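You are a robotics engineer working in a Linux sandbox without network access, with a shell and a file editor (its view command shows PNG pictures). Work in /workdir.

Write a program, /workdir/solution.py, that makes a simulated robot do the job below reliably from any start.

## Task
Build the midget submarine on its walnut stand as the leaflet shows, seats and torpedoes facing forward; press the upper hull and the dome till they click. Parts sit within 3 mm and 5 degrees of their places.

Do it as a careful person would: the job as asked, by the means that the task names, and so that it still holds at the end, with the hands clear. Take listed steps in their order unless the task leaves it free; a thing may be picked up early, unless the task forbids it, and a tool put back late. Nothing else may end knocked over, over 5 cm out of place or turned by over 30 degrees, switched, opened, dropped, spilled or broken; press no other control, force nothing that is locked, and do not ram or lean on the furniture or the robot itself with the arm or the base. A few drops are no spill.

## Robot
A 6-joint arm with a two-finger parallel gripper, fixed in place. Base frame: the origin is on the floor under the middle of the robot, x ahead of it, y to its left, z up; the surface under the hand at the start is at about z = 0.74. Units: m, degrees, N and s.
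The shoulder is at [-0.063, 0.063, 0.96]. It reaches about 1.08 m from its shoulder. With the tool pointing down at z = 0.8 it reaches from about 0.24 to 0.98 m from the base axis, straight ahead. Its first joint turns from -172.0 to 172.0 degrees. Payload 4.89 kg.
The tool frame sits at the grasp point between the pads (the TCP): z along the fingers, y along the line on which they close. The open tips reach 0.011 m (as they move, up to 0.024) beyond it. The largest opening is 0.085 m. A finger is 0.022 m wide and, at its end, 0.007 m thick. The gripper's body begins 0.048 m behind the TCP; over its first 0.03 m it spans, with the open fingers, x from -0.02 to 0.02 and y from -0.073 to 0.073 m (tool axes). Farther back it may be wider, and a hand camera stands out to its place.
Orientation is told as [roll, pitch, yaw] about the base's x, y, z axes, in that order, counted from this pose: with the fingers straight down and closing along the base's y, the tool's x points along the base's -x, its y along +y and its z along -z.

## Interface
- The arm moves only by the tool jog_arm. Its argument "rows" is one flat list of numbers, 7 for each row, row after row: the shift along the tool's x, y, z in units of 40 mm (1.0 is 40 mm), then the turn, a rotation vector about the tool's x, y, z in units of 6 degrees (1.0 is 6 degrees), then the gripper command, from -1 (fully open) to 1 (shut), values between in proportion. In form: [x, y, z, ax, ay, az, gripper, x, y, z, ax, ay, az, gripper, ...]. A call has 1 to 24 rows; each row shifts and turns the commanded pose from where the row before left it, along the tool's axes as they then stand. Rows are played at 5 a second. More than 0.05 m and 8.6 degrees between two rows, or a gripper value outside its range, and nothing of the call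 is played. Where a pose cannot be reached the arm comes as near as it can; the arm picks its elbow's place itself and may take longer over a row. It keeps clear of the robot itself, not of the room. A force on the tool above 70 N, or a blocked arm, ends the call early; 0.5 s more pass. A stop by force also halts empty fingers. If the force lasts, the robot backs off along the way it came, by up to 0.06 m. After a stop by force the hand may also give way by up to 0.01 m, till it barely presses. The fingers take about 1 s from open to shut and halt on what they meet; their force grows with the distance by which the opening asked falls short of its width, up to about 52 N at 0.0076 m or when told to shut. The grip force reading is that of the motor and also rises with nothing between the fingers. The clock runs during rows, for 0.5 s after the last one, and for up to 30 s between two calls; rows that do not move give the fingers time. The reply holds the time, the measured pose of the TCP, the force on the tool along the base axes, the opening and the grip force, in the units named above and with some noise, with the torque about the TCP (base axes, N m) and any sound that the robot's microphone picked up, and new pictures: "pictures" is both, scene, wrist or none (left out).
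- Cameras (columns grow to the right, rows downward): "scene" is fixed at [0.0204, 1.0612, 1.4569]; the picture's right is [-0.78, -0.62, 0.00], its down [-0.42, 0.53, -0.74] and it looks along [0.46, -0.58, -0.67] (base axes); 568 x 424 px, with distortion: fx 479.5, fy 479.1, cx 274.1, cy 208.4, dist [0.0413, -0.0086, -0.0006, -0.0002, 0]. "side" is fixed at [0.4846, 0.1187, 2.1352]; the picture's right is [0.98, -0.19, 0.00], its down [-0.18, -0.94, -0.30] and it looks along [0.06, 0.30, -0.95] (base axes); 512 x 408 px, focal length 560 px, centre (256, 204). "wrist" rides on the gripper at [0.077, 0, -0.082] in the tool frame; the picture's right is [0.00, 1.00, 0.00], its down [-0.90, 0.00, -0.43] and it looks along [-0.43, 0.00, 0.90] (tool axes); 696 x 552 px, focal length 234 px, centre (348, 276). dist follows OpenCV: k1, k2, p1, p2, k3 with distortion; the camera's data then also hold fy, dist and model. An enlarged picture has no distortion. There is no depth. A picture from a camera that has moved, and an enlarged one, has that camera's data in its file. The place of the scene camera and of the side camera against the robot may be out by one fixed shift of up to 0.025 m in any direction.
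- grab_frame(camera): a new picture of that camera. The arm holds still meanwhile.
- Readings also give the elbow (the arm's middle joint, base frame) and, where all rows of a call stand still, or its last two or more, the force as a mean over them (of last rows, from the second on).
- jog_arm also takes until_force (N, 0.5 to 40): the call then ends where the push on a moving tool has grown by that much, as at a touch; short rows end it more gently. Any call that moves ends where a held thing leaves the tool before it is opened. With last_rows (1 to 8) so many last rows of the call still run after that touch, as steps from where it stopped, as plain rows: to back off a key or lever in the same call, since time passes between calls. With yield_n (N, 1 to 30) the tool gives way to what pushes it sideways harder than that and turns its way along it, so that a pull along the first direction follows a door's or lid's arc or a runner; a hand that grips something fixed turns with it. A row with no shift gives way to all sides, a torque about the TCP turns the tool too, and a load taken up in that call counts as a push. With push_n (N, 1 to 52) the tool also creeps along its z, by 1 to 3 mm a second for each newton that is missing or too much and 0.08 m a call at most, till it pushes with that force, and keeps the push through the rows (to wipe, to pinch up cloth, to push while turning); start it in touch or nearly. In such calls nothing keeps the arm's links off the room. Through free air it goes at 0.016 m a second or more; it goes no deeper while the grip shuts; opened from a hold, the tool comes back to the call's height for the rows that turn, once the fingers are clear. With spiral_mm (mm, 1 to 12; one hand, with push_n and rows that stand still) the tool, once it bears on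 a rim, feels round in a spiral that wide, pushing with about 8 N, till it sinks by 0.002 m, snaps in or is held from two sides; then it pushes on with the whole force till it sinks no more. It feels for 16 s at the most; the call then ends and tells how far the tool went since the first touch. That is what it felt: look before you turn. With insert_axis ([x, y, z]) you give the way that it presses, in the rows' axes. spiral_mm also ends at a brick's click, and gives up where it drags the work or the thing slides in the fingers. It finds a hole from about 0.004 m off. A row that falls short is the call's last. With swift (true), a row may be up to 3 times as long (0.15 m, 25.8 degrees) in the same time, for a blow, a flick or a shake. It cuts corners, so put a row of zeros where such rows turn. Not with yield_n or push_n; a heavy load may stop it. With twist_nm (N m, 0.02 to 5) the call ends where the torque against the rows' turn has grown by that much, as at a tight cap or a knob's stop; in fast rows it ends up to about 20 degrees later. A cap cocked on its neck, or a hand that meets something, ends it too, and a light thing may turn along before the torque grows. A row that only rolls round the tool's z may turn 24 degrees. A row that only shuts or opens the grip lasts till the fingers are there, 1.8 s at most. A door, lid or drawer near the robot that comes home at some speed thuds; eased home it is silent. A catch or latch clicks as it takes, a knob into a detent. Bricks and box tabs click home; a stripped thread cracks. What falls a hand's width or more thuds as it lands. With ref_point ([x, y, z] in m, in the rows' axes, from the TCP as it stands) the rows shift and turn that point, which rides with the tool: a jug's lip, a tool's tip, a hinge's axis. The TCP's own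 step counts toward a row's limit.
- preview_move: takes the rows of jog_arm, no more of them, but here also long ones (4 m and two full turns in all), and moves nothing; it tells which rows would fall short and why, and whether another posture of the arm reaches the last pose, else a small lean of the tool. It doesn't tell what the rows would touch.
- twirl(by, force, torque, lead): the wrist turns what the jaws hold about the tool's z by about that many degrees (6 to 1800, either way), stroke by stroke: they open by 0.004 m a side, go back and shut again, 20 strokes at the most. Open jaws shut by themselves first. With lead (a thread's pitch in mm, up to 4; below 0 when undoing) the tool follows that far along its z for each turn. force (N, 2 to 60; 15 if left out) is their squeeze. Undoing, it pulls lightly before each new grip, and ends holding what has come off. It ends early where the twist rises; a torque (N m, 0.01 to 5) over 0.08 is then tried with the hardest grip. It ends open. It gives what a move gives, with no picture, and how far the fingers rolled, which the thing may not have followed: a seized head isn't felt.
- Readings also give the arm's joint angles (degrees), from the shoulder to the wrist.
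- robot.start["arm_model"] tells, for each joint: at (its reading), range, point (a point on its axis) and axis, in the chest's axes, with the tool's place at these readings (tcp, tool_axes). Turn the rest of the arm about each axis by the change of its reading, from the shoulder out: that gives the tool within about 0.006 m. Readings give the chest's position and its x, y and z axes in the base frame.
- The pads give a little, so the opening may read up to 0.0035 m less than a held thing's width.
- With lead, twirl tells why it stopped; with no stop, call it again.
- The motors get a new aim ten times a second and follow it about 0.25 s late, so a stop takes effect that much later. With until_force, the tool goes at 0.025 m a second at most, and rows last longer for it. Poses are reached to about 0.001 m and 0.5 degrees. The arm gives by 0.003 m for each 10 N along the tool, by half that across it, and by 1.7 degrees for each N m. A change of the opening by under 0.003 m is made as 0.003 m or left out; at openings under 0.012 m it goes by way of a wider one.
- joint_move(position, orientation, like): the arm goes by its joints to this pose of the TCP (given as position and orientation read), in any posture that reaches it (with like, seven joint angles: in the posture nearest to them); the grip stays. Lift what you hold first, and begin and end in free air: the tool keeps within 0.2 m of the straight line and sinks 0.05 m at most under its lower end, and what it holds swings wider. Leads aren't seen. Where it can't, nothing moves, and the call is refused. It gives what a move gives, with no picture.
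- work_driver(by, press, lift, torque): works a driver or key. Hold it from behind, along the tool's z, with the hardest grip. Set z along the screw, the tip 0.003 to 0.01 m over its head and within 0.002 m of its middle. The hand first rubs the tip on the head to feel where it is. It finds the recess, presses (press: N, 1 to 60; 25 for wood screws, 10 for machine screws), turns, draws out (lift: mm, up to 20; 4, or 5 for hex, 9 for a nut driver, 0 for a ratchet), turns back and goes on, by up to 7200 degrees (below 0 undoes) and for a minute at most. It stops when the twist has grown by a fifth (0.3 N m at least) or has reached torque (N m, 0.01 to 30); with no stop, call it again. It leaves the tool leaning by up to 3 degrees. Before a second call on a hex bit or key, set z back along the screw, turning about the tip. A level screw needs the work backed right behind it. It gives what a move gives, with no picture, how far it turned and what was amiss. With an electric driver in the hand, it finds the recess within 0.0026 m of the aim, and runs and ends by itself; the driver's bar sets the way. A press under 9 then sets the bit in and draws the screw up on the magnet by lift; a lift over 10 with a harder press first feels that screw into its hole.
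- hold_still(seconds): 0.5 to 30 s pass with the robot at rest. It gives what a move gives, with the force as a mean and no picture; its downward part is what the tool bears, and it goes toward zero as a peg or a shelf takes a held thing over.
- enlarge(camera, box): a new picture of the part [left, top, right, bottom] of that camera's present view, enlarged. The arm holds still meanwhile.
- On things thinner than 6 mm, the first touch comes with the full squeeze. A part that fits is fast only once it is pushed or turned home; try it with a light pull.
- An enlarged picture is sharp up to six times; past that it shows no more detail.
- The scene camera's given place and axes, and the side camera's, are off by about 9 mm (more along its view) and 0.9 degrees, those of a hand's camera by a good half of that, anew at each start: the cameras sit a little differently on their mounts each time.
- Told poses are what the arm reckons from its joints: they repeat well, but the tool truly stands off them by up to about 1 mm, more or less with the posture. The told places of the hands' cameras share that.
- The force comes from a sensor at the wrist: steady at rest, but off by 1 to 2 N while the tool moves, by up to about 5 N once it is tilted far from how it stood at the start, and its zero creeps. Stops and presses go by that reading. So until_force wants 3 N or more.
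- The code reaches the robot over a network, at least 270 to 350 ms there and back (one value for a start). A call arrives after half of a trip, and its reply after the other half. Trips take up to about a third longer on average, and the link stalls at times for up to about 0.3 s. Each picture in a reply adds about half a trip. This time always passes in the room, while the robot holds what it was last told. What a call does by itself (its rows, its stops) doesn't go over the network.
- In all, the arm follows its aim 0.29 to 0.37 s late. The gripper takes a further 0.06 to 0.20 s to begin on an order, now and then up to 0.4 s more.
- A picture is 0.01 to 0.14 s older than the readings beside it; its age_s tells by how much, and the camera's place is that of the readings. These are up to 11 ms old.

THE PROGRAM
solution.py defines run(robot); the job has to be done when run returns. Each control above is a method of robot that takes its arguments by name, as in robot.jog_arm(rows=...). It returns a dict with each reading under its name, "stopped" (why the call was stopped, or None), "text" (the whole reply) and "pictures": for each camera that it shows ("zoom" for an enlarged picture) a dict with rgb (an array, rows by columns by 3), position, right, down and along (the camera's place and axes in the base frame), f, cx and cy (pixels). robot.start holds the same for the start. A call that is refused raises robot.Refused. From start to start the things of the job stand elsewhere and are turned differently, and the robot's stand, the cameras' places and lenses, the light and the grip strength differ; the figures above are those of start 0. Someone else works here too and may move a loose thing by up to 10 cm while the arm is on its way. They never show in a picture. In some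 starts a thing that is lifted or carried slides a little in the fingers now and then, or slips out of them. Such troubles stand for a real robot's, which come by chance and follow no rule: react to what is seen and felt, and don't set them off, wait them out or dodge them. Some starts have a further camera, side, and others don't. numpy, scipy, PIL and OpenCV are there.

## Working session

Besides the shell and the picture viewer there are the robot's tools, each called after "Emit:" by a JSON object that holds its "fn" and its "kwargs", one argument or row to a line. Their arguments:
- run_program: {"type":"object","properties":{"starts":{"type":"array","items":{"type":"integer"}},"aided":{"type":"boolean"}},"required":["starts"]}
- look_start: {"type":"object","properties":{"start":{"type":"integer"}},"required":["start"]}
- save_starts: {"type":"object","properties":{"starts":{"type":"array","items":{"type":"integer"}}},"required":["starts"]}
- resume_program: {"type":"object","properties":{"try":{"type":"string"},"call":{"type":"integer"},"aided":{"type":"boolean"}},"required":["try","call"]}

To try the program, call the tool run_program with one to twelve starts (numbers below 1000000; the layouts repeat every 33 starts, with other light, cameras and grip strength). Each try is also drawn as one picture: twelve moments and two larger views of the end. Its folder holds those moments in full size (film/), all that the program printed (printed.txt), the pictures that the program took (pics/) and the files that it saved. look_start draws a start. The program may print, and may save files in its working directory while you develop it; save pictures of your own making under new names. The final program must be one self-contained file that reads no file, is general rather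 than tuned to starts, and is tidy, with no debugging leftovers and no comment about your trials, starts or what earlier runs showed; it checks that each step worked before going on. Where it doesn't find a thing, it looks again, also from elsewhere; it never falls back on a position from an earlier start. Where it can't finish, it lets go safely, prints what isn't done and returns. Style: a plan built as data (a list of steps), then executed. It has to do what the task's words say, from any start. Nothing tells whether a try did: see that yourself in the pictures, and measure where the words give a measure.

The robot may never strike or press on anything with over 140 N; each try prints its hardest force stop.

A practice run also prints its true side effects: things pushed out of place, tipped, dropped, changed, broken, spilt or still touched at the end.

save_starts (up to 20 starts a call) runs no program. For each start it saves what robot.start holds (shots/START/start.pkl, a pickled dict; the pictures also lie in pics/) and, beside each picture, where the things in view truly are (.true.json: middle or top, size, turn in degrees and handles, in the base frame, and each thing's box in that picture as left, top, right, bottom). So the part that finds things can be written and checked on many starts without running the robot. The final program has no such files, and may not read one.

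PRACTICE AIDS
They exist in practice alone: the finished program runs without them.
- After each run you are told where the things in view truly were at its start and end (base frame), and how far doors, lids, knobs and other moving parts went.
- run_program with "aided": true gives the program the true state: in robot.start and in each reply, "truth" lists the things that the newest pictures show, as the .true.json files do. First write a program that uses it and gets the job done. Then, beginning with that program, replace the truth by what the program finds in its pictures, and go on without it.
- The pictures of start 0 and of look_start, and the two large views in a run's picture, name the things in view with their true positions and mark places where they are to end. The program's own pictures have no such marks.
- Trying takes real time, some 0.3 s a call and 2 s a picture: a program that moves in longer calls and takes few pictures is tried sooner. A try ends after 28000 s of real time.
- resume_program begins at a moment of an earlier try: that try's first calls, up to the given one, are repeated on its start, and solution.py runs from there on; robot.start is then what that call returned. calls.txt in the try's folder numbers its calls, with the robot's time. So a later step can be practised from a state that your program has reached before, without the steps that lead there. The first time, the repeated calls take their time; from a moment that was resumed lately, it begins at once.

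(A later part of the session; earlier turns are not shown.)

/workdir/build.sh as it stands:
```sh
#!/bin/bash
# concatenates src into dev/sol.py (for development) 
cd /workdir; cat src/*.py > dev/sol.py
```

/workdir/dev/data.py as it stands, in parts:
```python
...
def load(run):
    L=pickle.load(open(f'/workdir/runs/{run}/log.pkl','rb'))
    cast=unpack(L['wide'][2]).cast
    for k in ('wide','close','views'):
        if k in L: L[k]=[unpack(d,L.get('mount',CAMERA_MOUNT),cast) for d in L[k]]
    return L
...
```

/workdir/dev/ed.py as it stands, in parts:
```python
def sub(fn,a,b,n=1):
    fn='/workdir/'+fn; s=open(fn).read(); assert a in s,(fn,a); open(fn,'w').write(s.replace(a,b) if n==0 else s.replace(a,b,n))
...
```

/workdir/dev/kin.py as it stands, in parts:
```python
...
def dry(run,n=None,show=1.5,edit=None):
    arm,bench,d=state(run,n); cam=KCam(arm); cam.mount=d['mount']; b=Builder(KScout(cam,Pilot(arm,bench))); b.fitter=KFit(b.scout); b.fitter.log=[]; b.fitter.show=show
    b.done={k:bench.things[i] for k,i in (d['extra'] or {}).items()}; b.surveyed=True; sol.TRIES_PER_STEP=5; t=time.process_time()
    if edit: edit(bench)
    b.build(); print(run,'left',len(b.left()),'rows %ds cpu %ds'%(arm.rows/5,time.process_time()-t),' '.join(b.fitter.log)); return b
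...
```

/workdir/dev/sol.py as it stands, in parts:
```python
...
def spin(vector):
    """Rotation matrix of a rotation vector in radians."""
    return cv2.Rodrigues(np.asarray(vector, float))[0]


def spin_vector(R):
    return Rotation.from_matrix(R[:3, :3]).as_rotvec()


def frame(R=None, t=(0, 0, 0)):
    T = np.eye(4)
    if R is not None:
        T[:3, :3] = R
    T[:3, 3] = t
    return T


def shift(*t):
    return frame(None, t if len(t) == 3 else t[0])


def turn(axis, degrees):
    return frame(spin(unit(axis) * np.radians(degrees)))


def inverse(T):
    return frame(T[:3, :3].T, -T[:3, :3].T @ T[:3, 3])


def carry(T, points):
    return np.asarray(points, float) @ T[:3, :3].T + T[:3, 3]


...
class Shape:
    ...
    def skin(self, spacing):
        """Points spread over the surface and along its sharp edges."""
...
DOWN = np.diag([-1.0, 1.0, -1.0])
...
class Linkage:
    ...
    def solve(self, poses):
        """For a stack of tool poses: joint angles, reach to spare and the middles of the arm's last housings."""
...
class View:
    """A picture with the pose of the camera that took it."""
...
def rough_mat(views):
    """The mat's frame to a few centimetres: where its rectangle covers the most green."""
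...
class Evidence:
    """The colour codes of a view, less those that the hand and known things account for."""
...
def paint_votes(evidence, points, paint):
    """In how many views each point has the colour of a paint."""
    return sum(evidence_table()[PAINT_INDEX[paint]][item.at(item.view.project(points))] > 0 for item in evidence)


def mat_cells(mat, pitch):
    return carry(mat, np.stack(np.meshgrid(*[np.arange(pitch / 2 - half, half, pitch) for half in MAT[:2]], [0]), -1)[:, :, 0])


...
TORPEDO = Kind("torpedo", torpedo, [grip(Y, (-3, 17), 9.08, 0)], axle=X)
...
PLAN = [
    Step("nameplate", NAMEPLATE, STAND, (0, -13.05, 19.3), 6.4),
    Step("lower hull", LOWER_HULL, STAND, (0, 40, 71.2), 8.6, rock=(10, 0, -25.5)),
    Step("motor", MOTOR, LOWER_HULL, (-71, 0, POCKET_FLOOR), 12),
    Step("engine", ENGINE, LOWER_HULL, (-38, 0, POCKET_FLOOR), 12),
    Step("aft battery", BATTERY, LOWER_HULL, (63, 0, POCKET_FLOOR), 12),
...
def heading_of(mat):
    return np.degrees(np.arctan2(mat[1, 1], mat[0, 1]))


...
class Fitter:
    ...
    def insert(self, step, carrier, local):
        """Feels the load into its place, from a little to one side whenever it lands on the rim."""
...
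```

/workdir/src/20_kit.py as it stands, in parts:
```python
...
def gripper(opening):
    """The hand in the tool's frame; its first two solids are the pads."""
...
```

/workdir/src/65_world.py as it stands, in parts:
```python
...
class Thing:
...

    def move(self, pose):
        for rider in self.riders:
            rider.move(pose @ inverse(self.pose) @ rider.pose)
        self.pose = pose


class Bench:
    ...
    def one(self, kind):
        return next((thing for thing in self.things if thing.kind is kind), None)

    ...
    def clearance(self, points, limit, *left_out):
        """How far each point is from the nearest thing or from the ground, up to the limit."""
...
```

```bash
cd /workdir; cat src/85_hands.py src/90_build.py; cat dev/wrap.py dev/kin.py dev/t3.py dev/p.sh dev/ed.py
```

```text
# ---------------------------------------------------------------- taking and placing

HOVER = 32.0
SQUEEZE = 8.0
TOUCH = 5.0
PULL = 8.0
TRIES = [0.55 * np.sqrt(k) * np.array([np.cos(2.4 * k), np.sin(2.4 * k), 0]) for k in range(12)]
# The cradle arms clasp the pillars without any play. So the arms of one side go down beside the pillars
# and bear on them while the others are lowered: (across, up, roll in degrees) from the first touch.
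ROCKING = ((-1, 2.4, 2), (-1, -1.3, 2), (3, -1.3, 2), (3, -2.6, 2), (3, -2.6, -1), (0, -2.6, 0))


class Fitter:
    """Takes parts and puts them in their places."""

    def __init__(self, scout):
        self.scout, self.pilot, self.bench, self.arm = scout, scout.pilot, scout.bench, scout.arm

    def take(self, thing, plan):
        arm, back = self.arm, shift(0, 0, -HOVER)
        thing.pose, arm.asked = plan.source, plan.opening
        self.pilot.travel(thing.pose @ plan.hold @ back)
        self.scout.sight(thing, padded(thing.points, 10))
        tool = thing.pose @ plan.hold
        arm.settle(tool @ back, tool[:3, 2], np.zeros((1, 3)), min(0.9, (plan.opening - plan.width) / 6))
        if arm.feel(tool, TOUCH, 5):
            raise Trouble("the fingers met something on their way")
        arm.set_opening(plan.width - SQUEEZE)
        if not -2.5 < arm.opening - plan.width < 1.5:
            raise Trouble("the fingers did not close on it")
        off = inverse(tool) @ arm.pose
        self.bench.things.remove(thing)
        arm.load, arm.hold = thing, plan.hold @ shift(off[0, 3], 0, off[2, 3]) @ frame(spin(spin_vector(off) * Y))
        lifts = np.array([shift(0, 0, height) @ arm.aim for height in range(28, 4, -2)])
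        if arm.feel(lifts[np.argmax(self.pilot.gaps(lifts, 8).round())], PULL, 4):
            self.let_go(plan.opening)
            raise Trouble("it is stuck")

    def stand_off(self, tool, way, least):
        """How far back along the way the hand and its load are clear of everything."""
        distances = least + np.arange(0, 60, 3.0)
        clear = self.pilot.gaps(np.array([shift(-way * d) @ tool for d in distances]), 8) >= 7.5
        return distances[clear.argmax()]

    def insert(self, step, carrier, local):
        """Feels the load into its place, from a little to one side whenever it lands on the rim."""
        arm, corners = self.arm, self.arm.load.kind.outermost
        way = carrier.pose[:3, :3] @ step.way
        ahead = corners @ local[:3, :3].T @ step.way
        leading = corners[ahead > ahead.max() - step.depth - 0.5]
        back = shift(-way * self.stand_off(carrier.pose @ local @ arm.hold, way, step.depth + 7))
        self.pilot.travel(back @ carrier.pose @ local @ arm.hold)
        for k, offset in enumerate(TRIES):
            if k % 3 == 0:
                if self.scout.sight_load():
                    self.check_hold(carrier.pose @ local, way)
                self.scout.sight(carrier, padded(carry(carrier.pose @ local, corners), 25))
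            tool = shift(carry(swing(Z, way), offset)) @ carrier.pose @ local @ arm.hold
            arm.settle(back @ tool, way, carry(inverse(arm.hold), 0.6 * leading + 0.4 * leading.mean(0)),
                       0.35 + np.ptp(leading, axis=0).max() / 1200)
            free = arm.force
            arm.feel(shift(4 * way) @ tool, TOUCH, 1.5)
            if self.seat(step, tool, way, free) or arm.feel(back @ tool, PULL, 4):
                return
        raise Trouble("it does not go into its place")

    def seat(self, step, tool, way, free):
        """Pushes the load home if it has entered its guide; tells whether it has."""
        def left(pose):
            return (tool - pose)[:3, 3] @ way

        arm = self.arm
        if left(arm.pose) > step.depth - 2.5:
            return False
        for side in SIDES * 2 if step.rock else ():
            top = left(arm.pose)
            self.rock(step.rock, side)
            if left(arm.press(way, 12, free, 3)) < max(top - 0.6, 1):
                arm.press(way, 28, free, 3)
                return True
        return left(arm.press(way, 9, free, left(arm.pose) + 1.5)) < (5 if step.click else 2)

    def rock(self, pivot, side):
        arm, poses = self.arm, [self.arm.aim]
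        for across, up, roll in ROCKING:
            goal = arm.load_pose @ shift(0, side * across, up) @ about(pivot, turn(X, side * roll)) @ arm.hold
            poses += arm.line(poses[-1], goal, 0.7, 0.5) + [goal]
        arm.play(poses[1:], rest=1)

    def click(self, thing, point):
        """Presses a thing at a point with the shut fingers; tells whether it clicked."""
        arm, clicks, way = self.arm, self.arm.clicks, -thing.pose[:3, 2]
        tools = np.array([thing.pose @ shift(point) @ turn(Z, yaw) @ frame(DOWN) @ shift(0, 0, -tip_depth(0))
                          for yaw in (0, 180)])
        tool = tools[np.abs(arm.linkage.solve(tools)[0] - arm.linkage.solve(arm.pose[None])[0]).max(1).argmin()]
        back = shift(-way * 12)
        self.pilot.travel(shift(-way * 60) @ tool)
        arm.set_opening(0)
        arm.move(back @ tool)
        arm.settle(back @ tool, way, np.zeros((1, 3)), 0.6)
        free = arm.force
        if arm.feel(shift(way * 8) @ tool, TOUCH, 1.5):
            arm.press(way, 56, free, 8)
        arm.move(shift(-way * 60) @ arm.aim, step=15)
        return arm.clicks > clicks

    def rate_hold(self, poses, way=-Z):
        """What it would cost to set the load into each pose, held as it is."""
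        arm = self.arm
        holds = Holds(*map(np.array, ([arm.hold], [arm.opening], [-1.0], [0.0], [0.0])))
        return rate_holds(self.bench, arm.linkage, arm.load, holds, poses, RELEASE_GAPS, way).cost[:, 0]

    def check_hold(self, goal, way):
        if self.rate_hold(goal[None], way)[0] == np.inf:
            raise Trouble("it has slid too far in the fingers")

    def set_down(self, goal, opening):
        arm, above = self.arm, shift(0, 0, 20)
        self.pilot.travel(above @ goal @ arm.hold)
        with contextlib.suppress(Trouble):
            self.scout.sight_load()
        if not arm.feel(shift(0, 0, -6) @ goal @ arm.hold, 4, 2):
            arm.feel(shift(0, 0, -25) @ arm.aim, 4, 2)
        self.let_go(opening)

    def put_back(self):
        """Lays the load where it was taken from, or else on a free spot."""
        load = self.arm.load
        places = lay_bys(self.bench, load, steady_downs(load.kind)) + [load.pose[None]]
        places += lay_bys(self.bench, load, [-self.arm.load_pose[2, :3]])
        costs = np.concatenate([np.minimum(self.rate_hold(poses), 99) + 0.3 * k for k, poses in enumerate(places)])
        self.set_down(np.concatenate(places)[costs.argmin()], self.arm.opening + 6)

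    def let_go(self, opening):
        arm, thing = self.arm, self.arm.load
        thing.pose, arm.load = arm.load_pose, None
        self.bench.things.append(thing)
        arm.set_opening(opening)
        arm.move(arm.aim @ shift(0, 0, -HOVER), step=8)

    def withdraw(self):
        """Empties the hand and takes it out from among the things."""
        arm = self.arm
        if arm.load:
            self.put_back()
        elif self.pilot.gaps(arm.pose[None], 10)[0] < 10:
            arm.set_opening(max(arm.asked, arm.opening + 5))
            arm.feel(arm.aim @ shift(0, 0, -HOVER), 15, 5)


# ---------------------------------------------------------------- carrying out the plan

TRIES_PER_STEP = 12


class Builder:
    """Works through the steps of the plan."""

    def __init__(self, scout):
        self.scout, self.fitter, self.bench, self.arm = scout, Fitter(scout), scout.bench, scout.arm
        self.done, self.surveyed, self.focus = {}, False, None

    def left(self):
        return [step for step in PLAN if step.label not in self.done]

    def build(self):
        tries = Counter()
        while self.left() and tries[(step := self.left()[0]).label] < TRIES_PER_STEP:
            tries[step.label] += 1
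            try:
                if not self.surveyed:
                    self.fitter.withdraw()
                    self.scout.take_stock(self.focus)
                    self.surveyed = True
                self.advance(step)
            except Trouble as trouble:
                print(f"{step.label}: {trouble}")
                self.surveyed, self.focus = False, np.r_[self.arm.pose[:2, 3], self.bench.mat[2, 3] + 20]

    def advance(self, step):
        """Carries the step's part once: to its place or, if it has to be turned over, to a spot on the mat."""
        bench, fitter = self.bench, self.fitter
        carrier = bench.one(step.carrier)
        loose = [thing for thing in bench.things if thing.kind is step.kind and not thing.carrier]
        if not carrier or not loose:
            raise Trouble(f"the {(step.kind if carrier else step.carrier).name} is not in sight")
        place = carrier.pose @ shift(step.place)
        part = min(loose, key=lambda thing: apart(thing.pose, place)[0])
        self.scout.examine(part)
        goals = np.array([goal for twin in step.kind.twins for goal in variants(step.kind, place @ twin)])
        plan = plan_carry(bench, self.arm.linkage, part, goals, place[:3, :3] @ step.way)
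        local = inverse(carrier.pose) @ plan.goal
        fitter.take(part, plan)
        if not plan.final:
            return fitter.set_down(plan.goal, plan.release)
        clicks = self.arm.clicks
        fitter.insert(step, carrier, local)
        fitter.let_go(plan.release)
        if step.click and self.arm.clicks == clicks:
            fitter.click(part, step.click)
        self.check(step, part, carrier)

    def check(self, step, part, carrier):
        views = self.scout.close_ups(padded(part.points, 8), 2, part)
        carrier.root.move(self.scout.measure(carrier, views) @ inverse(carrier.pose) @ carrier.root.pose)
        part.move(self.scout.measure(part, views))
        if not step.kind.same(part.pose, carrier.pose @ shift(step.place), 2.4, 4):
            raise Trouble("it does not sit in its place")
        part.carrier, self.done[step.label] = carrier, part
        carrier.riders.append(part)
"""dev wrapper: logging proxy, checkpoints"""
import sys,pickle,time,os,traceback; sys.path.insert(0,'/workdir/dev')
import sol
from sol import *
np.set_printoptions(suppress=True,precision=2,linewidth=200)
KINDS={k.name:k for k in INVENTORY}
class Proxy:
    def __init__(s,robot,start=None,n=0):
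        s.r=robot; s.start=start or robot.start; s.n=n; s.Refused=robot.Refused; s.verbose=False
    def __getattr__(s,name):
        f=getattr(s.r,name)
        def g(**k):
            rep=f(**k); s.n+=1
            if rep.get('stopped') or s.verbose and name!='enlarge' or 'click' in rep['text'] or 'thud' in rep['text']:
                print('   #%d %s t=%.1f'%(s.n,name,rep['time_s']),{a:b for a,b in k.items() if a!='rows'},len(k.get('rows',[]))//7,np.array(rep['position'])*1000,rep['orientation'],'F',rep['wrist_force'],'M',rep['moment'],'op',rep['opening'],rep['finger_force'],'|',rep['stopped'],[l for l in rep['text'].split('\n') if 'click' in l or 'thud' in l],[k for k in rep if k not in s.start and k not in ('text','stopped','mean force')] if 'click' in rep['text'] else '')
            odd=[l for l in rep['text'].split('\n') if l.split(':')[0] not in USUAL and not l.startswith('stopped')]
            if odd and name=='jog_arm': print('   #%d ODD'%s.n,odd,[k for k in rep if k not in s.start and k not in USUAL])
            return rep
        return g
USUAL={'time_s','position','orientation','wrist_force','mean force','moment','opening','finger_force','joint angles','elbow','chest position','chest axes',''}
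SHOTS=[]
_shoot=Camera.shoot
def shoot(self,*a,**k):
    v=_shoot(self,*a,**k); v.n=self.arm.robot.n
    with open('shots.pkl','ab') as f: pickle.dump(dict(n=v.n,f=v.f,centre=v.centre,tool=v.tool,opening=self.arm.opening,load=self.arm.load and (self.arm.load.kind.name,self.arm.load_pose),mount=self.mount,cast=v.cast),f)
    return v
Camera.shoot=shoot
def dump_bench(b):
    ix={id(t):i for i,t in enumerate(b.things)}
    return dict(mat=b.mat,things=[(t.kind.name,t.pose,t.carrier is not None,[ix[id(r)] for r in t.riders]) for t in b.things],worth=[t.worth for t in b.things],
        fixtures=[(f.kind.shape.solids,f.pose) for f in b.fixtures[1:]],leaflet=b.leaflet and b.leaflet.solids)
def load_bench(d):
    b=Bench(d['mat']); b.things=[Thing(KINDS[n],p) for n,p,_,_ in d['things']]
    for t,(_,_,m,r) in zip(b.things,d['things']): t.riders=[b.things[i] for i in r]; [setattr(q,'carrier',t) for q in t.riders]
    for t,w in zip(b.things,d.get('worth',[])): t.worth=w
    for so,p in d['fixtures']: b.add_fixture(Shape(so),p)
    b.leaflet=d['leaflet'] and Shape(d['leaflet'])
    return b
def checkpoint(robot,cam,bench,extra=None,tag=''):
    if not os.path.exists('start.pkl'): pickle.dump(robot.start,open('start.pkl','wb'))
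    pickle.dump(dict(n=robot.n,mount=cam.mount,bench=dump_bench(bench),asked=cam.arm.asked,extra=extra),open('ck%d.pkl'%robot.n,'wb'))
    print('== checkpoint',robot.n,tag,'t=%.0f cpu=%.0f'%(cam.arm.reply['time_s'],time.process_time()))
def restore(robot,run,n):
    d=pickle.load(open(f'/workdir/runs/{run}/ck{n}.pkl','rb'))
    px=Proxy(robot,pickle.load(open(f'/workdir/runs/{run}/start.pkl','rb')),n)
    arm=Arm(px); arm.note(robot.start); arm.aim=arm.pose; arm.asked=d['asked']; cam=Camera(arm); cam.mount=d['mount']
    return px,arm,cam,load_bench(d['bench']),d['extra']
def rel(ref,T):
    D=inverse(ref)@T; return 't%s r%s'%(D[:3,3].round(2),np.degrees(spin_vector(D)).round(2))
def show_bench(b):
    for t in b.things: print('  ',t.kind.name,carry(inverse(b.mat),t.middle).round(1),'tilt %.1f'%angle(t.pose[:3,2],Z),'base',t.middle.round(1))
    print('   rests',[carry(inverse(b.mat),f.middle).round().tolist() for f in b.fixtures[1:]])
def logged(cls,name,fn):
    f=getattr(cls,name); inner=getattr(sol,fn)
    def g(self,*a,**k):
        def fit2(shape,guess,views,*b,**c):
            r=inner(shape,guess,views,*b,**c); kn=next((k.name for k in INVENTORY if k.shape is shape),'?'); print('    %s %s #%s: %s sup %.2f len %d'%(name,kn,views[-1].n,rel(guess,r.pose),r.support,r.length))
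            with open('fits.pkl','ab') as fh: pickle.dump(dict(name=name,kind=kn,guess=guess,pose=r.pose,views=[v.n for v in views],bench=[(t.kind.name,t.pose) for t in self.bench.things]),fh)
            return r
        setattr(sol,fn,fit2)
        try: return f(self,*a,**k)
        finally: setattr(sol,fn,inner)
    setattr(cls,name,g)
for n,fn in (('sight','fit'),('measure','best_fit')): logged(Scout,n,fn)
_sl=Scout.sight_load
def sl(self):
    a=self.arm; g=a.load_pose; out=[]; f0,b0=sol.fit,sol.best_fit
    def f(*x,**k):
        r=f0(*x,**k)
        if not out: out.append(r)
        return r
    def b(*x,**k): r=b0(*x,**k); out.append(r); return r
    sol.fit,sol.best_fit=f,b; slid=None
    try: slid=_sl(self); return slid
    finally:
        sol.fit,sol.best_fit=f0,b0; print('    load #%d'%a.robot.n,'SLID' if slid else '',*['%s %.2f/%d |'%(rel(g,r.pose),r.support,r.length) for r in out])
        with open('fits.pkl','ab') as fh: pickle.dump(dict(name='load',kind=a.load.kind.name,guess=g,pose=a.load_pose,views=[a.robot.n]),fh)
Scout.sight_load=sl
_seek=Scout.seek
def seek(self,kind,ev):
    n=len(self.bench.things); _seek(self,kind,ev); t=self.bench.things[-1] if len(self.bench.things)>n else None
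    if getattr(self,'n_stock',0)>1 or not t or t.worth<.3: print('    seek',kind.name,t and '%.2f %s tilt %d'%(t.worth,carry(inverse(self.bench.mat),t.middle).round(),angle(t.pose[:3,2],Z)))
Scout.seek=seek
_ts=Scout.take_stock
def ts(self,*a): self.n_stock=getattr(self,'n_stock',0)+1; _ts(self,*a); print('  stock taken t=%.0f cpu=%.0f'%(self.arm.reply['time_s'],time.process_time()))
Scout.take_stock=ts
def tolog(): sys.stdout=open('log.txt','w',buffering=1)
def verbose():
    """logs takes, seats, presses, results; checkpoints after each step"""
    take,seat,press,check,rock,play=Fitter.take,Fitter.seat,Arm.press,Builder.check,Fitter.rock,Arm.play
    def take2(s,thing,plan):
        print('TAKE',thing.kind.name,'final %d cost %.1f w %.1f open %d/%d tilt %d>%d'%(plan.final,plan.cost,plan.width,plan.opening,plan.release,angle((plan.source@plan.hold)[:3,2],-Z),angle((plan.goal@plan.hold)[:3,2],-Z)),'tip',carry(plan.hold,(0,0,tip_depth(plan.width))).round(1),'axis',plan.hold[:3,1].round(),'#%d t=%.0f'%(s.arm.robot.n,s.arm.reply['time_s']))
        take(s,thing,plan); print('    held: op %.1f f %s'%(s.arm.opening,s.arm.reply['finger_force']))
    def seat2(s,step,tool,way,free):
        g=tool@inverse(s.arm.hold); s.goal=g; print('  in',rel(g,s.arm.load_pose),'#%d'%s.arm.robot.n); r=seat(s,step,tool,way,free)
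        if r: print('  seated',rel(g,s.arm.load_pose))
        return r
    def rock2(s,*a): rock(s,*a); print('  rocked',rel(s.goal,s.arm.load_pose))
    def press2(s,way,force,free,reach):
        out=[]; p0=s.pose
        def play2(*a,**k): r=play(s,*a,**k); out.append('%.1f:%.0f'%((s.pose-p0)[:3,3]@way,(free-s.force)@way)); return r
        s.play=play2
        try: return press(s,way,force,free,reach)
        finally: del s.play; print('  press',force,' '.join(out))
    def check2(s,step,part,carrier):
        try: check(s,step,part,carrier)
        finally: g=carrier.pose@shift(step.place); print('  RESULT',step.label,rel(g,step.kind.nearest_twin(part.pose,g)))
        checkpoint(s.arm.robot,s.scout.camera,s.bench,{k:s.bench.things.index(t) for k,t in s.done.items()},step.label)
    Fitter.take,Fitter.seat,Arm.press,Builder.check,Fitter.rock=take2,seat2,press2,check2,rock2
"""kinematic dry run of the whole plan from a checkpoint, no vision, no physics"""
from wrap import *
import glob
def state(run,n=None):
    run=glob.glob(f'/workdir/runs/{run}*')[0]
    if n is None: n=min(int(f.split('ck')[-1][:-4]) for f in glob.glob(f'{run}/ck*.pkl'))
    d=pickle.load(open(f'{run}/ck{n}.pkl','rb')); st=pickle.load(open(f'{run}/start.pkl','rb'))
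    class R: start=st; n=0
    return KArm(R),load_bench(d['bench']),d
class KArm(Arm):
    rows=0; worst=99
    def play(s,poses,rest=0,**o):
        s.rows+=len(poses)+rest+4
        if len(poses):
            if not s.linkage.reaches(np.array(poses),0).all(): print('     !! unreachable rows',traceback.extract_stack(limit=3)[0].name)
            s.pose=s.aim=poses[-1]
        s.opening=max(s.asked,getattr(s,'width',0))
    def settle(s,goal,*a): s.play([goal])
    def press(s,*a): return s.pose
    def feel(s,goal,force,step):
        f=sys._getframe(1).f_code.co_name
        if f=='set_down': s.play(s.line(s.aim,shift(0,0,6)@goal,step)); return True
        s.play(s.line(s.aim,goal,step)); return f=='click'
class KCam(Camera):
    def frame_up(s,*a): pass
class KScout(Scout):
    def examine(s,t): s.close_ups(t.points,2,t)
    def sight(s,*a): pass
    def sight_load(s): return False
    def measure(s,t,v): return t.pose
    def take_stock(s,*a): pass
class KFit(Fitter):
    def take(s,thing,plan):
        s.log.append('%s%s(%.1f %d>%d w%d/%d)'%(thing.kind.name,'' if plan.final else '*',plan.cost,angle((plan.source@plan.hold)[:3,2],-Z),angle((plan.goal@plan.hold)[:3,2],-Z),plan.width,plan.opening)) if plan.cost>s.show or not plan.final else 0
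        s.arm.width=plan.width; Fitter.take(s,thing,plan)
    def seat(s,step,tool,*a): s.arm.pose=s.arm.aim=tool; return True
    def let_go(s,o): s.arm.width=0; Fitter.let_go(s,o)
    def click(s,*a): Fitter.click(s,*a); s.arm.clicks+=1; return True
def dry(run,n=None,show=1.5,edit=None):
    arm,bench,d=state(run,n); cam=KCam(arm); cam.mount=d['mount']; b=Builder(KScout(cam,Pilot(arm,bench))); b.fitter=KFit(b.scout); b.fitter.log=[]; b.fitter.show=show
    b.done={k:bench.things[i] for k,i in (d['extra'] or {}).items()}; b.surveyed=True; sol.TRIES_PER_STEP=5; t=time.process_time()
    if edit: edit(bench)
    b.build(); print(run,'left',len(b.left()),'rows %ds cpu %ds'%(arm.rows/5,time.process_time()-t),' '.join(b.fitter.log)); return b
if __name__=='__main__':
    for r in sys.argv[1:]: dry(r)
from kin import *
for run in ('025_start9','025_start5'):
    P=sol.PLAN[:]; del sol.PLAN[-2:]
    b=dry(run,show=99); sol.PLAN[:]=P; bench,arm=b.bench,b.arm
    for step in P[-2:]:
        carrier=bench.one(step.carrier); place=carrier.pose@shift(step.place)
        part=min([t for t in bench.things if t.kind is step.kind and not t.carrier],key=lambda t:apart(t.pose,place)[0])
        goals=np.array(variants(step.kind,place)); holds=holds_of(part.kind)
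        put=rate_holds(bench,arm.linkage,part,holds,goals,RELEASE_GAPS); take=rate_holds(bench,arm.linkage,part,holds,np.array(variants(part.kind,part.pose)),PICK_GAPS)
        print(step.label,np.linalg.norm(place[:2,3]).round(),'take',take.cost.min().round(1))
        for k in np.argsort(put.cost.ravel())[:12:2]:
            g,h=np.unravel_index(k,put.cost.shape); T=inverse(place)@goals[g]@holds.frames[h]
            print('   %.1f'%put.cost[g,h],'z',T[:3,2].round(2),'x',T[:3,0].round(1),'depth',(put.depth[g,h]-holds.least[h]).round(1),put.opening[g,h])
try: b.advance(P[-2]); b.advance(P[-1])
except Trouble: traceback.print_exc()
#!/bin/bash
# print a run's log without the noise; third argument: further pattern to leave out
d=$(ls -d /workdir/runs/${1}* | tail -1); sed 's/the force on the tool changed by.*got//' $d/log.txt | grep -v "stopped in row [0-9]*:  \[\]" | grep -Ev "${3:-xxxxx}" | sed -E 's/\[ +/[/g; s/ +\]/]/g; s/([0-9.]) +/\1 /g' | cut -c1-${2:-200}
def sub(fn,a,b,n=1):
    fn='/workdir/'+fn; s=open(fn).read(); assert a in s,(fn,a); open(fn,'w').write(s.replace(a,b) if n==0 else s.replace(a,b,n))
def cut(fn,a,b,new):
    """replace from marker a up to (not including) marker b; b=None: to the end"""
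    fn='/workdir/'+fn; s=open(fn).read(); i=s.index(a); j=len(s) if b is None else s.index(b,i+1); open(fn,'w').write(s[:i]+new+s[j:])
```

```bash
cd /workdir; ls runs | tail -12; ls runs/025_start5 | head -40; ls *.png start0 start0/pics dev /tmp/*.png | head -100; cat runs/025_start5/calls.txt | sed -n 396,442p | cut -c1-200
```

```text
017_start9
018_start9
019_start9
020_start9
021_start9
022_start9
023_start9
024_start9
025_start1
025_start23
025_start5
025_start9
calls.txt
ck174.pkl
ck203.pkl
ck232.pkl
ck259.pkl
ck282.pkl
ck321.pkl
ck346.pkl
ck372.pkl
ck396.pkl
ck440.pkl
ck85.pkl
film
film.png
fits.pkl
log.txt
pics
printed.txt
shots.pkl
solution.py
start.pkl
/tmp/a.png
/tmp/b.png
/tmp/lay0.png
/tmp/lay1.png
/tmp/lay2.png
/tmp/scene.png
/tmp/side.png
/tmp/wrist.png

dev:
__pycache__
cal.py
cal9.pkl
col.pkl
colours.py
d_stand.py
data.py
dims.py
ed.py
fitdims.py
kin.py
labels.pkl
lib.py
m1.py
m2.py
m3.py
m4.py
meas.py
p.sh
sol.py
t2.py
t3.py
t_cal.py
t_cal2.py
t_cov.py
t_loc.py
t_loc2.py
t_plan.py
t_search.py
tools.py
tubes.py
v1.py
views9.pkl
wrap.py

start0:
pics

start0/pics:
000_scene.json
000_scene.png
000_side.json
000_side.png
000_wrist.json
000_wrist.png
396 835.6 s enlarge
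397 839.8 s jog_arm
398 840.1 s enlarge
399 843.3 s jog_arm
400 843.6 s enlarge
401 848.1 s jog_arm
402 848.4 s enlarge
403 851.2 s jog_arm
404 853.1 s jog_arm
405 855.7 s jog_arm
406 859.3 s jog_arm
407 859.7 s enlarge
408 860.6 s enlarge
409 862.6 s jog_arm
410 867.9 s jog_arm
411 869.6 s jog_arm
412 871.2 s jog_arm
413 872.8 s jog_arm
414 874.4 s jog_arm
415 876.1 s jog_arm
416 878.1 s jog_arm
417 880.0 s jog_arm
418 881.8 s jog_arm
419 883.3 s jog_arm
420 886.7 s jog_arm
421 888.5 s jog_arm
422 890.3 s jog_arm
423 892.1 s jog_arm
424 893.8 s jog_arm
425 895.5 s jog_arm
426 897.3 s jog_arm
427 899.1 s jog_arm
428 900.8 s jog_arm
429 902.6 s jog_arm
430 904.1 s jog_arm
431 905.6 s jog_arm
432 908.2 s jog_arm
433 910.1 s jog_arm
434 911.9 s jog_arm
435 913.5 s jog_arm
436 915.7 s jog_arm
437 917.9 s jog_arm
438 918.2 s enlarge
439 921.6 s jog_arm
440 922.0 s enlarge
441 928.8 s jog_arm
442 929.2 s enlargels: cannot access '*.png': No such file or directory
```

```bash
cd /workdir; ./build.sh; cd dev; time python t3.py 2>&1 | tail -50
```

```text
Traceback (most recent call last):
  File "/workdir/dev/t3.py", line 14, in <module>
    try: b.advance(P[-2]); b.advance(P[-1])
                           ~~~~~~~~~^^^^^^^
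  File "/workdir/dev/sol.py", line 2103, in advance
    fitter.insert(step, carrier, local)
    ~~~~~~~~~~~~~^^^^^^^^^^^^^^^^^^^^^^
  File "/workdir/dev/sol.py", line 1958, in insert
    self.pilot.travel(back @ carrier.pose @ local @ arm.hold)
    ~~~~~~~~~~~~~~~~~^^^^^^^^^^^^^^^^^^^^^^^^^^^^^^^^^^^^^^^^
  File "/workdir/dev/sol.py", line 1699, in travel
    return self.arm.move(leave, up, over, enter, goal)
           ~~~~~~~~~~~~~^^^^^^^^^^^^^^^^^^^^^^^^^^^^^^
  File "/workdir/dev/sol.py", line 606, in move
    raise Trouble(stopped or "the arm fell short of its aim")
sol.Trouble: the arm fell short of its aim
025_start9 left 0 rows 632s cpu 24s battery*(13.7 44>45 w25/35)
port torpedo 865.0 take 0.0
   inf z [-0.  0.  1.] x [ 1.  0. -0.] depth inf inf
   inf z [0.26 0.   0.97] x [ 1.   0.  -0.3] depth inf inf
   inf z [0.5  0.   0.87] x [ 0.9  0.  -0.5] depth inf inf
   inf z [0.71 0.   0.71] x [ 0.7  0.  -0.7] depth inf inf
   inf z [0.87 0.   0.5 ] x [ 0.5 -0.  -0.9] depth inf inf
   inf z [ 0.87  0.   -0.5 ] x [-0.5 -0.  -0.9] depth inf inf
starboard torpedo 772.0 take 0.0
   0.6 z [ 0.    0.34 -0.94] x [-1. -0.  0.] depth 3.1 24.0
   0.6 z [ 0.    0.34 -0.94] x [ 1.  0. -0.] depth 3.1 24.0
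   0.8 z [-0.26  0.33 -0.91] x [ 1.   0.1 -0.2] depth 3.2 24.0
   0.8 z [-0.26  0.33 -0.91] x [ 1.   0.1 -0.2] depth 3.2 24.0
   0.9 z [ 0.26  0.33 -0.91] x [ 1.  -0.1  0.2] depth 3.0 24.0
   0.9 z [ 0.26  0.33 -0.91] x [-1.   0.1 -0.2] depth 3.0 24.0
025_start5 left 0 rows 656s cpu 19s battery*(13.7 45>45 w25/35) seat*(6.1 0>0 w21/31)
port torpedo 814.0 take 0.0
   0.6 z [ 0.   -0.34 -0.94] x [ 1. -0. -0.] depth 3.2 24.0
   0.6 z [ 0.   -0.34 -0.94] x [ 1. -0. -0.] depth 3.2 24.0
   0.8 z [-0.26 -0.33 -0.91] x [ 1.  -0.1 -0.2] depth 3.4 24.0
   0.8 z [-0.26 -0.33 -0.91] x [ 1.  -0.1 -0.2] depth 3.4 24.0
   0.9 z [ 0.26 -0.33 -0.91] x [-1.  -0.1 -0.2] depth 3.0 24.0
   0.9 z [ 0.26 -0.33 -0.91] x [-1.  -0.1 -0.2] depth 3.0 24.0
starboard torpedo 720.0 take 0.0
   0.6 z [-0.    0.34 -0.94] x [ 1. -0. -0.] depth 3.2 24.0
   0.6 z [-0.    0.34 -0.94] x [ 1. -0. -0.] depth 3.2 24.0
   0.8 z [-0.26  0.33 -0.91] x [ 1.   0.1 -0.2] depth 3.2 24.0
   0.8 z [-0.26  0.33 -0.91] x [-1.  -0.1  0.2] depth 3.2 24.0
   0.9 z [ 0.26  0.33 -0.91] x [ 1.  -0.1  0.2] depth 3.0 24.0
   0.9 z [ 0.26  0.33 -0.91] x [-1.   0.1 -0.2] depth 3.0 24.0
real	0m39.746s
user	0m48.045s
sys	0m1.174s
```

```bash
cd /workdir; python - <<'E'
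import sys; sys.path.insert(0,'dev')
from ed import *
sub('src/65_world.py','''    def move(self, pose):
        for rider''','''    def move(self, pose):
        pose = frame(spin(spin_vector(pose)), pose[:3, 3])
        for rider''')
E
./build.sh; cat > dev/t3.py <<'E'
from kin import *
run='025_start9'
P=sol.PLAN[:]; del sol.PLAN[-2:]
b=dry(run,show=99); sol.PLAN[:]=P; bench,arm=b.bench,b.arm; L=arm.linkage
print(L.upper,L.fore,L.wrist,L.hand,L.side,L.shoulder)
step=P[-2]; carrier=bench.one(step.carrier); place=carrier.pose@shift(step.place); print(place, 'mat',carry(inverse(bench.mat),place[:3,3]))
for lean in (0,10,15,20,25,30):
  for pitch in (-45,-30,-15,0,15,30,45):
    T=place@turn(X,-lean)@turn(Y,pitch)@frame(DOWN)@shift(0,0,-20)
    a,sl,h=L.solve(T[None]); 
    print('%4.0f/%3.0f/%4.1f'%(sl[0],bench.clearance(h,200).min(),bench.clearance(carry(T,gripper(24).skin(3)),20,*[t for t in bench.things if t.kind is TORPEDO]).min()),end=' | ')
  print(lean)
E
cd dev; python t3.py; grep -l . ../shots/*/pics/000_scene.true.json | head -3; python - <<'E'
import json,glob,numpy as np
for k in range(33):
    fs=glob.glob(f'/workdir/shots/{k}/pics/*.true.json')+glob.glob(f'/workdir/shots/{k}/*.true.json')
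    for f in fs:
        d=json.load(open(f)); 
        if k==0 and f==fs[0]: print(json.dumps(d)[:1500])
E
```

```text
025_start9 left 0 rows 626s cpu 25s battery*(13.7 44>45 w25/35)
424.98350299458457 392.00515140403496 99.99879000000004 242.06987000000012 133.9599 [ 60.1   0.  959.8]
[[  0.71   0.71   0.   660.38]
 [ -0.71   0.71   0.   559.29]
 [  0.    -0.     1.   806.47]
 [  0.     0.     0.     1.  ]] mat [11.04 85.6  56.59]
  92/ 97/-11.6 |   98/114/-8.9 |  100/136/-11.7 |   99/141/-11.8 |   94/135/-11.7 |   85/139/-8.9 |   70/152/-11.3 | 0
  57/101/-7.1 |   56/115/-5.2 |   54/136/-6.0 |   50/152/-6.3 |   46/143/-7.0 |   40/144/-6.9 |   32/155/-7.1 | 10
  39/106/-4.5 |   34/118/-2.0 |   30/138/-0.9 |   26/156/-0.7 |   22/147/-2.5 |   18/147/-2.4 |   13/158/-4.7 | 15
  21/109/-2.2 |   13/122/-0.1 |    6/142/ 1.0 |    1/161/ 1.5 |   -2/153/ 0.9 |   -4/153/-0.3 |   -5/163/-2.3 | 20
   2/115/-0.1 |   -9/125/ 1.3 |  -17/136/ 2.2 |  -23/155/ 2.9 |  -26/160/ 2.0 |  -25/159/ 1.0 |  -24/168/-0.4 | 25
 -16/111/ 1.1 |  -30/116/ 2.4 |  -41/126/ 3.3 |  -47/147/ 4.4 |  -49/159/ 3.4 |  -47/164/ 2.2 |  -42/169/ 0.8 | 30
../shots/0/pics/000_scene.true.json
../shots/1/pics/000_scene.true.json
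../shots/10/pics/000_scene.true.json
{"time_s": 0.0, "things": [{"name": "lower hull", "centre": [0.315, 0.592, 0.77], "size": [0.346, 0.119, 0.041], "yaw": -45.0, "tilt": 0, "foot_top_z": [0.75, 0.791], "box": [283, 199, 432, 335]}, {"name": "blue electric motor", "centre": [0.395, 0.797, 0.764], "size": [0.023, 0.025, 0.029], "yaw": -160.0, "tilt": 0, "foot_top_z": [0.75, 0.779], "box": [446, 299, 465, 318]}, {"name": "green diesel engine", "centre": [0.451, 0.709, 0.764], "size": [0.035, 0.025, 0.028], "yaw": 129.0, "tilt": 0, "foot_top_z": [0.75, 0.778], "box": [395, 320, 419, 343]}, {"name": "cream bulkhead", "centre": [0.482, 0.829, 0.766], "size": [0.004, 0.039, 0.032], "yaw": -45.0, "tilt": 0, "foot_top_z": [0.75, 0.782]}, {"name": "crew seat", "centre": [0.349, 0.688, 0.764], "size": [0.021, 0.025, 0.029], "yaw": 70.0, "tilt": 0, "foot_top_z": [0.75, 0.779], "box": [392, 277, 410, 295]}, {"name": "red battery bank", "centre": [0.338, 0.83, 0.762], "size": [0.027, 0.025, 0.025], "yaw": -11.0, "tilt": 0, "foot_top_z": [0.75, 0.775], "box": [469, 271, 494, 292]}, {"name": "cream bulkhead", "centre": [0.433, 0.878, 0.766], "size": [0.004, 0.039, 0.032], "yaw": -45.0, "tilt": 0, "foot_top_z": [0.75, 0.782], "box": [487, 317, 502, 333]}, {"name": "crew seat", "centre": [0.274, 0.792, 0.764], "size": [0.021, 0.025, 0.029], "yaw": -160.0, "tilt": 0, "foot_top_z": [0.75, 0.779], "box": [456, 238, 479, 259]}, {"name": "red battery bank", "centre": [0.391, 0.883, 0.762], "size": [0.027, 0.025, 0.025], "yaw": 142.0
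```

```bash
cd /workdir/dev; ls ../shots | sort -n | tr '\n' ' '; cat > t4.py <<'E'
from wrap import *
import json,glob
for k in sorted(map(int,os.listdir('/workdir/shots'))):
    st=pickle.load(open(f'/workdir/shots/{k}/start.pkl','rb'))
    views=[View(p) for p in st['pictures'].values()]
    mat=rough_mat(views); cells=mat_cells(mat,4.0)+Z*18
    ev=[Evidence(View(st['pictures'][n])) for n in st['pictures'] if n!='wrist']
    v=(paint_votes(ev,cells,'walnut')>=len(ev)).astype(np.uint8); v=cv2.morphologyEx(v,cv2.MORPH_OPEN,np.ones((4,4))); v=cv2.morphologyEx(v,cv2.MORPH_CLOSE,np.ones((9,9)))
    n,l,s,c=cv2.connectedComponentsWithStats(v)
    if n<2: print(k,'none'); continue
    p=carry(inverse(mat),cells[l==1+s[1:,4].argmax()])[:,:2]
    (cx,cy),(w,h),a=cv2.minAreaRect(p.astype(np.float32))
    if w<h: w,h,a=h,w,a-90
    cb=carry(mat,(cx,cy,0))
    print(k,'mat r %.0f'%np.linalg.norm(mat[:2,3]),'yaw %.0f'%heading_of(mat),'stand (%.0f,%.0f) %dx%d a %.0f'%(cx,cy,w,h,(a+90)%180-90),'r %.0f'%np.linalg.norm(cb[:2]),'shoulder z',st['chest position'][2])
E
python t4.py
```

```text
0 1 2 3 4 5 6 7 8 9 10 11 12 13 14 15 16 17 18 19 20 21 22 23 24 25 26 27 28 29 30 31 32 0 mat r 785 yaw 45 stand (4,34) 243x87 a 0 r 819 shoulder z 0.9599
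1 mat r 729 yaw 45 stand (6,38) 247x103 a 0 r 767 shoulder z 0.96
2 mat r 728 yaw 45 stand (2,28) 232x84 a 0 r 756 shoulder z 0.96
3 mat r 785 yaw 48 stand (9,51) 244x106 a -2 r 836 shoulder z 0.96
4 mat r 721 yaw 45 stand (6,48) 240x100 a 0 r 770 shoulder z 0.96
5 mat r 714 yaw 45 stand (-30,42) 176x72 a 0 r 757 shoulder z 0.96
6 mat r 737 yaw 45 stand (0,36) 236x108 a 0 r 773 shoulder z 0.9602
7 mat r 615 yaw 45 stand (2,36) 240x100 a 0 r 651 shoulder z 0.9601
8 mat r 631 yaw 45 stand (4,36) 252x100 a 0 r 667 shoulder z 0.9601
9 mat r 780 yaw 45 stand (14,32) 215x99 a 0 r 813 shoulder z 0.9598
10 mat r 721 yaw 45 stand (8,36) 227x107 a 0 r 758 shoulder z 0.96
11 mat r 729 yaw 45 stand (10,36) 247x99 a 0 r 765 shoulder z 0.9599
12 mat r 781 yaw 45 stand (-8,34) 252x104 a 0 r 814 shoulder z 0.9601
13 mat r 680 yaw 45 stand (6,36) 232x100 a 0 r 716 shoulder z 0.96
14 mat r 715 yaw 45 stand (4,38) 236x96 a 0 r 753 shoulder z 0.9599
15 mat r 778 yaw 45 stand (2,36) 232x100 a 0 r 814 shoulder z 0.96
16 mat r 633 yaw 45 stand (4,44) 228x84 a 0 r 677 shoulder z 0.9602
17 mat r 629 yaw 45 stand (11,37) 232x102 a 1 r 667 shoulder z 0.9599
18 mat r 688 yaw 45 stand (4,32) 244x100 a 0 r 720 shoulder z 0.9601
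19 mat r 746 yaw 45 stand (-2,36) 248x100 a 0 r 781 shoulder z 0.9598
20 mat r 602 yaw 45 stand (26,46) 88x72 a 0 r 647 shoulder z 0.9602
21 mat r 736 yaw 45 stand (-0,38) 243x103 a 0 r 774 shoulder z 0.9601
22 mat r 688 yaw 45 stand (-6,40) 224x100 a 0 r 727 shoulder z 0.9602
23 mat r 687 yaw 45 stand (4,38) 252x104 a 0 r 725 shoulder z 0.96
24 mat r 630 yaw 45 stand (8,34) 252x104 a 0 r 664 shoulder z 0.9598
25 mat r 740 yaw 45 stand (4,36) 228x100 a 0 r 776 shoulder z 0.9599
26 mat r 730 yaw 45 stand (12,40) 227x99 a 0 r 769 shoulder z 0.9601
27 mat r 681 yaw 45 stand (-2,30) 224x88 a 0 r 711 shoulder z 0.9601
28 mat r 766 yaw 45 stand (14,40) 216x100 a 0 r 807 shoulder z 0.96
29 mat r 675 yaw 45 stand (-14,32) 216x100 a 0 r 705 shoulder z 0.9601
30 mat r 765 yaw 45 stand (4,46) 244x80 a 0 r 811 shoulder z 0.96
31 mat r 686 yaw 45 stand (67,44) 153x76 a -43 r 734 shoulder z 0.96
32 mat r 781 yaw 45 stand (4,46) 228x88 a 0 r 827 shoulder z 0.9599
```

```bash
cd /workdir; cat > dev/t3.py <<'E'
from kin import *
run='025_start9'
P=sol.PLAN[:]; del sol.PLAN[-2:]
b=dry(run,show=99); sol.PLAN[:]=P; bench,arm=b.bench,b.arm; L=arm.linkage
step=P[-2]; carrier=bench.one(step.carrier); place=carrier.pose@shift(step.place)
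sk=gripper(22).skin(2)
for x in (-33,-20,0,33,66,75):
 print('x',x)
 for lean in (5,10,12.5,15,17.5,20):
  for pitch in (-30,-15,0,15,30):
    T=place@shift(x,0,0)@turn(X,-lean)@turn(Y,pitch)@frame(DOWN)@shift(0,0,-20.5)
    a,sl,h=L.solve(T[None]); 
    print('%4.0f/%4.1f'%(sl[0],bench.clearance(carry(T,sk),20,*[t for t in bench.things if t.kind is TORPEDO]).min()),end=' | ')
  print(lean)
E
cd dev; python t3.py
```

```text
025_start9 left 0 rows 626s cpu 25s battery*(13.7 44>45 w25/35)
x -33
  72/-5.7 |   75/-4.3 |   75/-6.0 |   73/-11.9 |   69/-12.0 | 5
  51/-3.5 |   51/-1.8 |   51/-3.9 |   49/-7.7 |   46/-11.5 | 10
  40/-2.3 |   39/-0.7 |   38/-3.1 |   37/-5.2 |   35/-9.2 | 12.5
  29/-1.0 |   27/ 0.3 |   26/ 0.4 |   25/-2.3 |   24/-6.6 | 15
  18/-0.2 |   15/ 1.0 |   13/ 1.2 |   13/ 0.3 |   13/-3.7 | 17.5
   7/-0.2 |    3/ 1.4 |    1/ 2.1 |    1/ 1.2 |    2/-0.9 | 20
x -20
  74/-5.7 |   76/-5.5 |   75/-10.6 |   72/-12.2 |   66/-12.0 | 5
  53/-3.5 |   52/-3.2 |   50/-5.5 |   48/-7.7 |   44/-9.8 | 10
  42/-2.3 |   40/-2.1 |   38/-3.1 |   36/-5.2 |   33/-7.9 | 12.5
  31/-1.0 |   28/-0.0 |   26/-0.1 |   24/-2.3 |   22/-6.1 | 15
  20/-0.2 |   16/ 0.9 |   13/ 1.2 |   12/ 0.5 |   11/-3.3 | 17.5
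   9/ 0.7 |    4/ 1.5 |    1/ 2.1 |   -0/ 1.8 |   -0/-0.3 | 20
x 0
  77/-7.8 |   77/-10.6 |   75/-10.8 |   70/-11.0 |   62/-9.8 | 5
  56/-4.9 |   53/-5.4 |   50/-5.7 |   46/-6.9 |   40/-6.9 | 10
  45/-2.3 |   41/-3.3 |   38/-2.8 |   34/-4.6 |   29/-4.5 | 12.5
  34/-1.0 |   30/-0.8 |   25/-0.1 |   22/-1.9 |   18/-1.9 | 15
  23/-0.2 |   18/ 1.0 |   13/ 1.8 |   10/ 0.9 |    7/-0.2 | 17.5
  13/ 0.7 |    6/ 1.9 |    1/ 2.7 |   -2/ 1.8 |   -4/ 0.5 | 20
x 33
  81/-12.0 |   78/-12.0 |   73/-8.8 |   65/-4.7 |   55/-6.0 | 5
  60/-10.6 |   55/-7.6 |   48/-5.7 |   41/-2.0 |   33/-3.5 | 10
  49/-8.2 |   43/-4.9 |   36/-2.8 |   29/-0.8 |   22/-2.3 | 12.5
  38/-5.4 |   31/-2.2 |   24/-0.1 |   17/ 0.3 |   11/-1.2 | 15
  27/-2.6 |   19/ 0.5 |   12/ 1.2 |    5/ 1.0 |   -0/-0.2 | 17.5
  17/ 0.2 |    7/ 1.9 |   -1/ 2.1 |   -7/ 1.4 |  -11/-0.2 | 20
x 66
  83/-10.5 |   78/-5.1 |   70/-3.3 |   60/-4.3 |   46/-6.0 | 5
  62/-9.1 |   54/-4.9 |   46/-0.9 |   36/-2.0 |   24/-3.5 | 10
  52/-8.8 |   43/-2.6 |   33/ 0.2 |   24/-0.8 |   13/-2.3 | 12.5
  41/-6.5 |   31/ 0.3 |   21/ 1.2 |   12/ 0.3 |    2/-1.2 | 15
  30/-3.7 |   19/ 0.7 |    9/ 1.8 |   -0/ 1.0 |   -8/-0.2 | 17.5
  19/-0.9 |    7/ 0.4 |   -3/ 2.0 |  -12/ 1.4 |  -19/ 0.5 | 20
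x 75
  84/-8.0 |   78/-4.3 |   69/-3.3 |   58/-4.3 |   44/-5.6 | 5
  63/-6.4 |   54/-1.8 |   45/-0.9 |   34/-2.0 |   22/-3.5 | 10
  52/-5.0 |   42/-0.7 |   32/ 0.2 |   22/-0.8 |   11/-2.3 | 12.5
  41/-5.1 |   31/ 0.3 |   20/ 1.2 |   10/ 0.3 |   -0/-1.2 | 15
  31/-3.3 |   19/ 1.0 |    8/ 1.8 |   -2/ 1.0 |  -11/-0.2 | 17.5
  20/-0.5 |    7/ 1.9 |   -4/ 2.7 |  -14/ 1.8 |  -22/ 0.5 | 20
```

```bash
cd /workdir; for s in 5 9 1 23; do dev/p.sh 025_start$s 220 "^    (measure|sight|load|held)|checkpoint" | grep -A9 "TAKE upper"; done; cat runs/025_start5/printed.txt | tail -30
```

```text
TAKE upper hull final 1 cost 0.6 w 10.0 open 20/16 tilt 0>0 tip [7. 0. 27.4] axis [0. 1. 0.] #400 t=843
  in t[0.33 -0.36 1.49] r[0.01 -0.03 0.04] #410
  press 9 0.1:4 0.1:9 -0.0:3 -0.0:1
  seated t[0.4 -0.01 1.49] r[0.01 -0.03 0.04]
  press 56 0.1:6 0.2:12 0.4:17 0.9:21 1.0:28 1.0:33 1.0:39 1.1:45 1.1:51 1.4:53 1.4:55 1.2:25 1.2:10 1.2:4 1.1:3
  RESULT upper hull t[-0.08 0.39 0.17] r[0.54 0.07 0.07]
TAKE tail fin final 1 cost 2.2 w 12.9 open 23/19 tilt 30>29 tip [-0.6 -0. 6.8] axis [0. 1. 0.] #444 t=932
tail fin: there is no clear way there
tail fin: there is no clear way there
tail fin: there is no clear way there
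```

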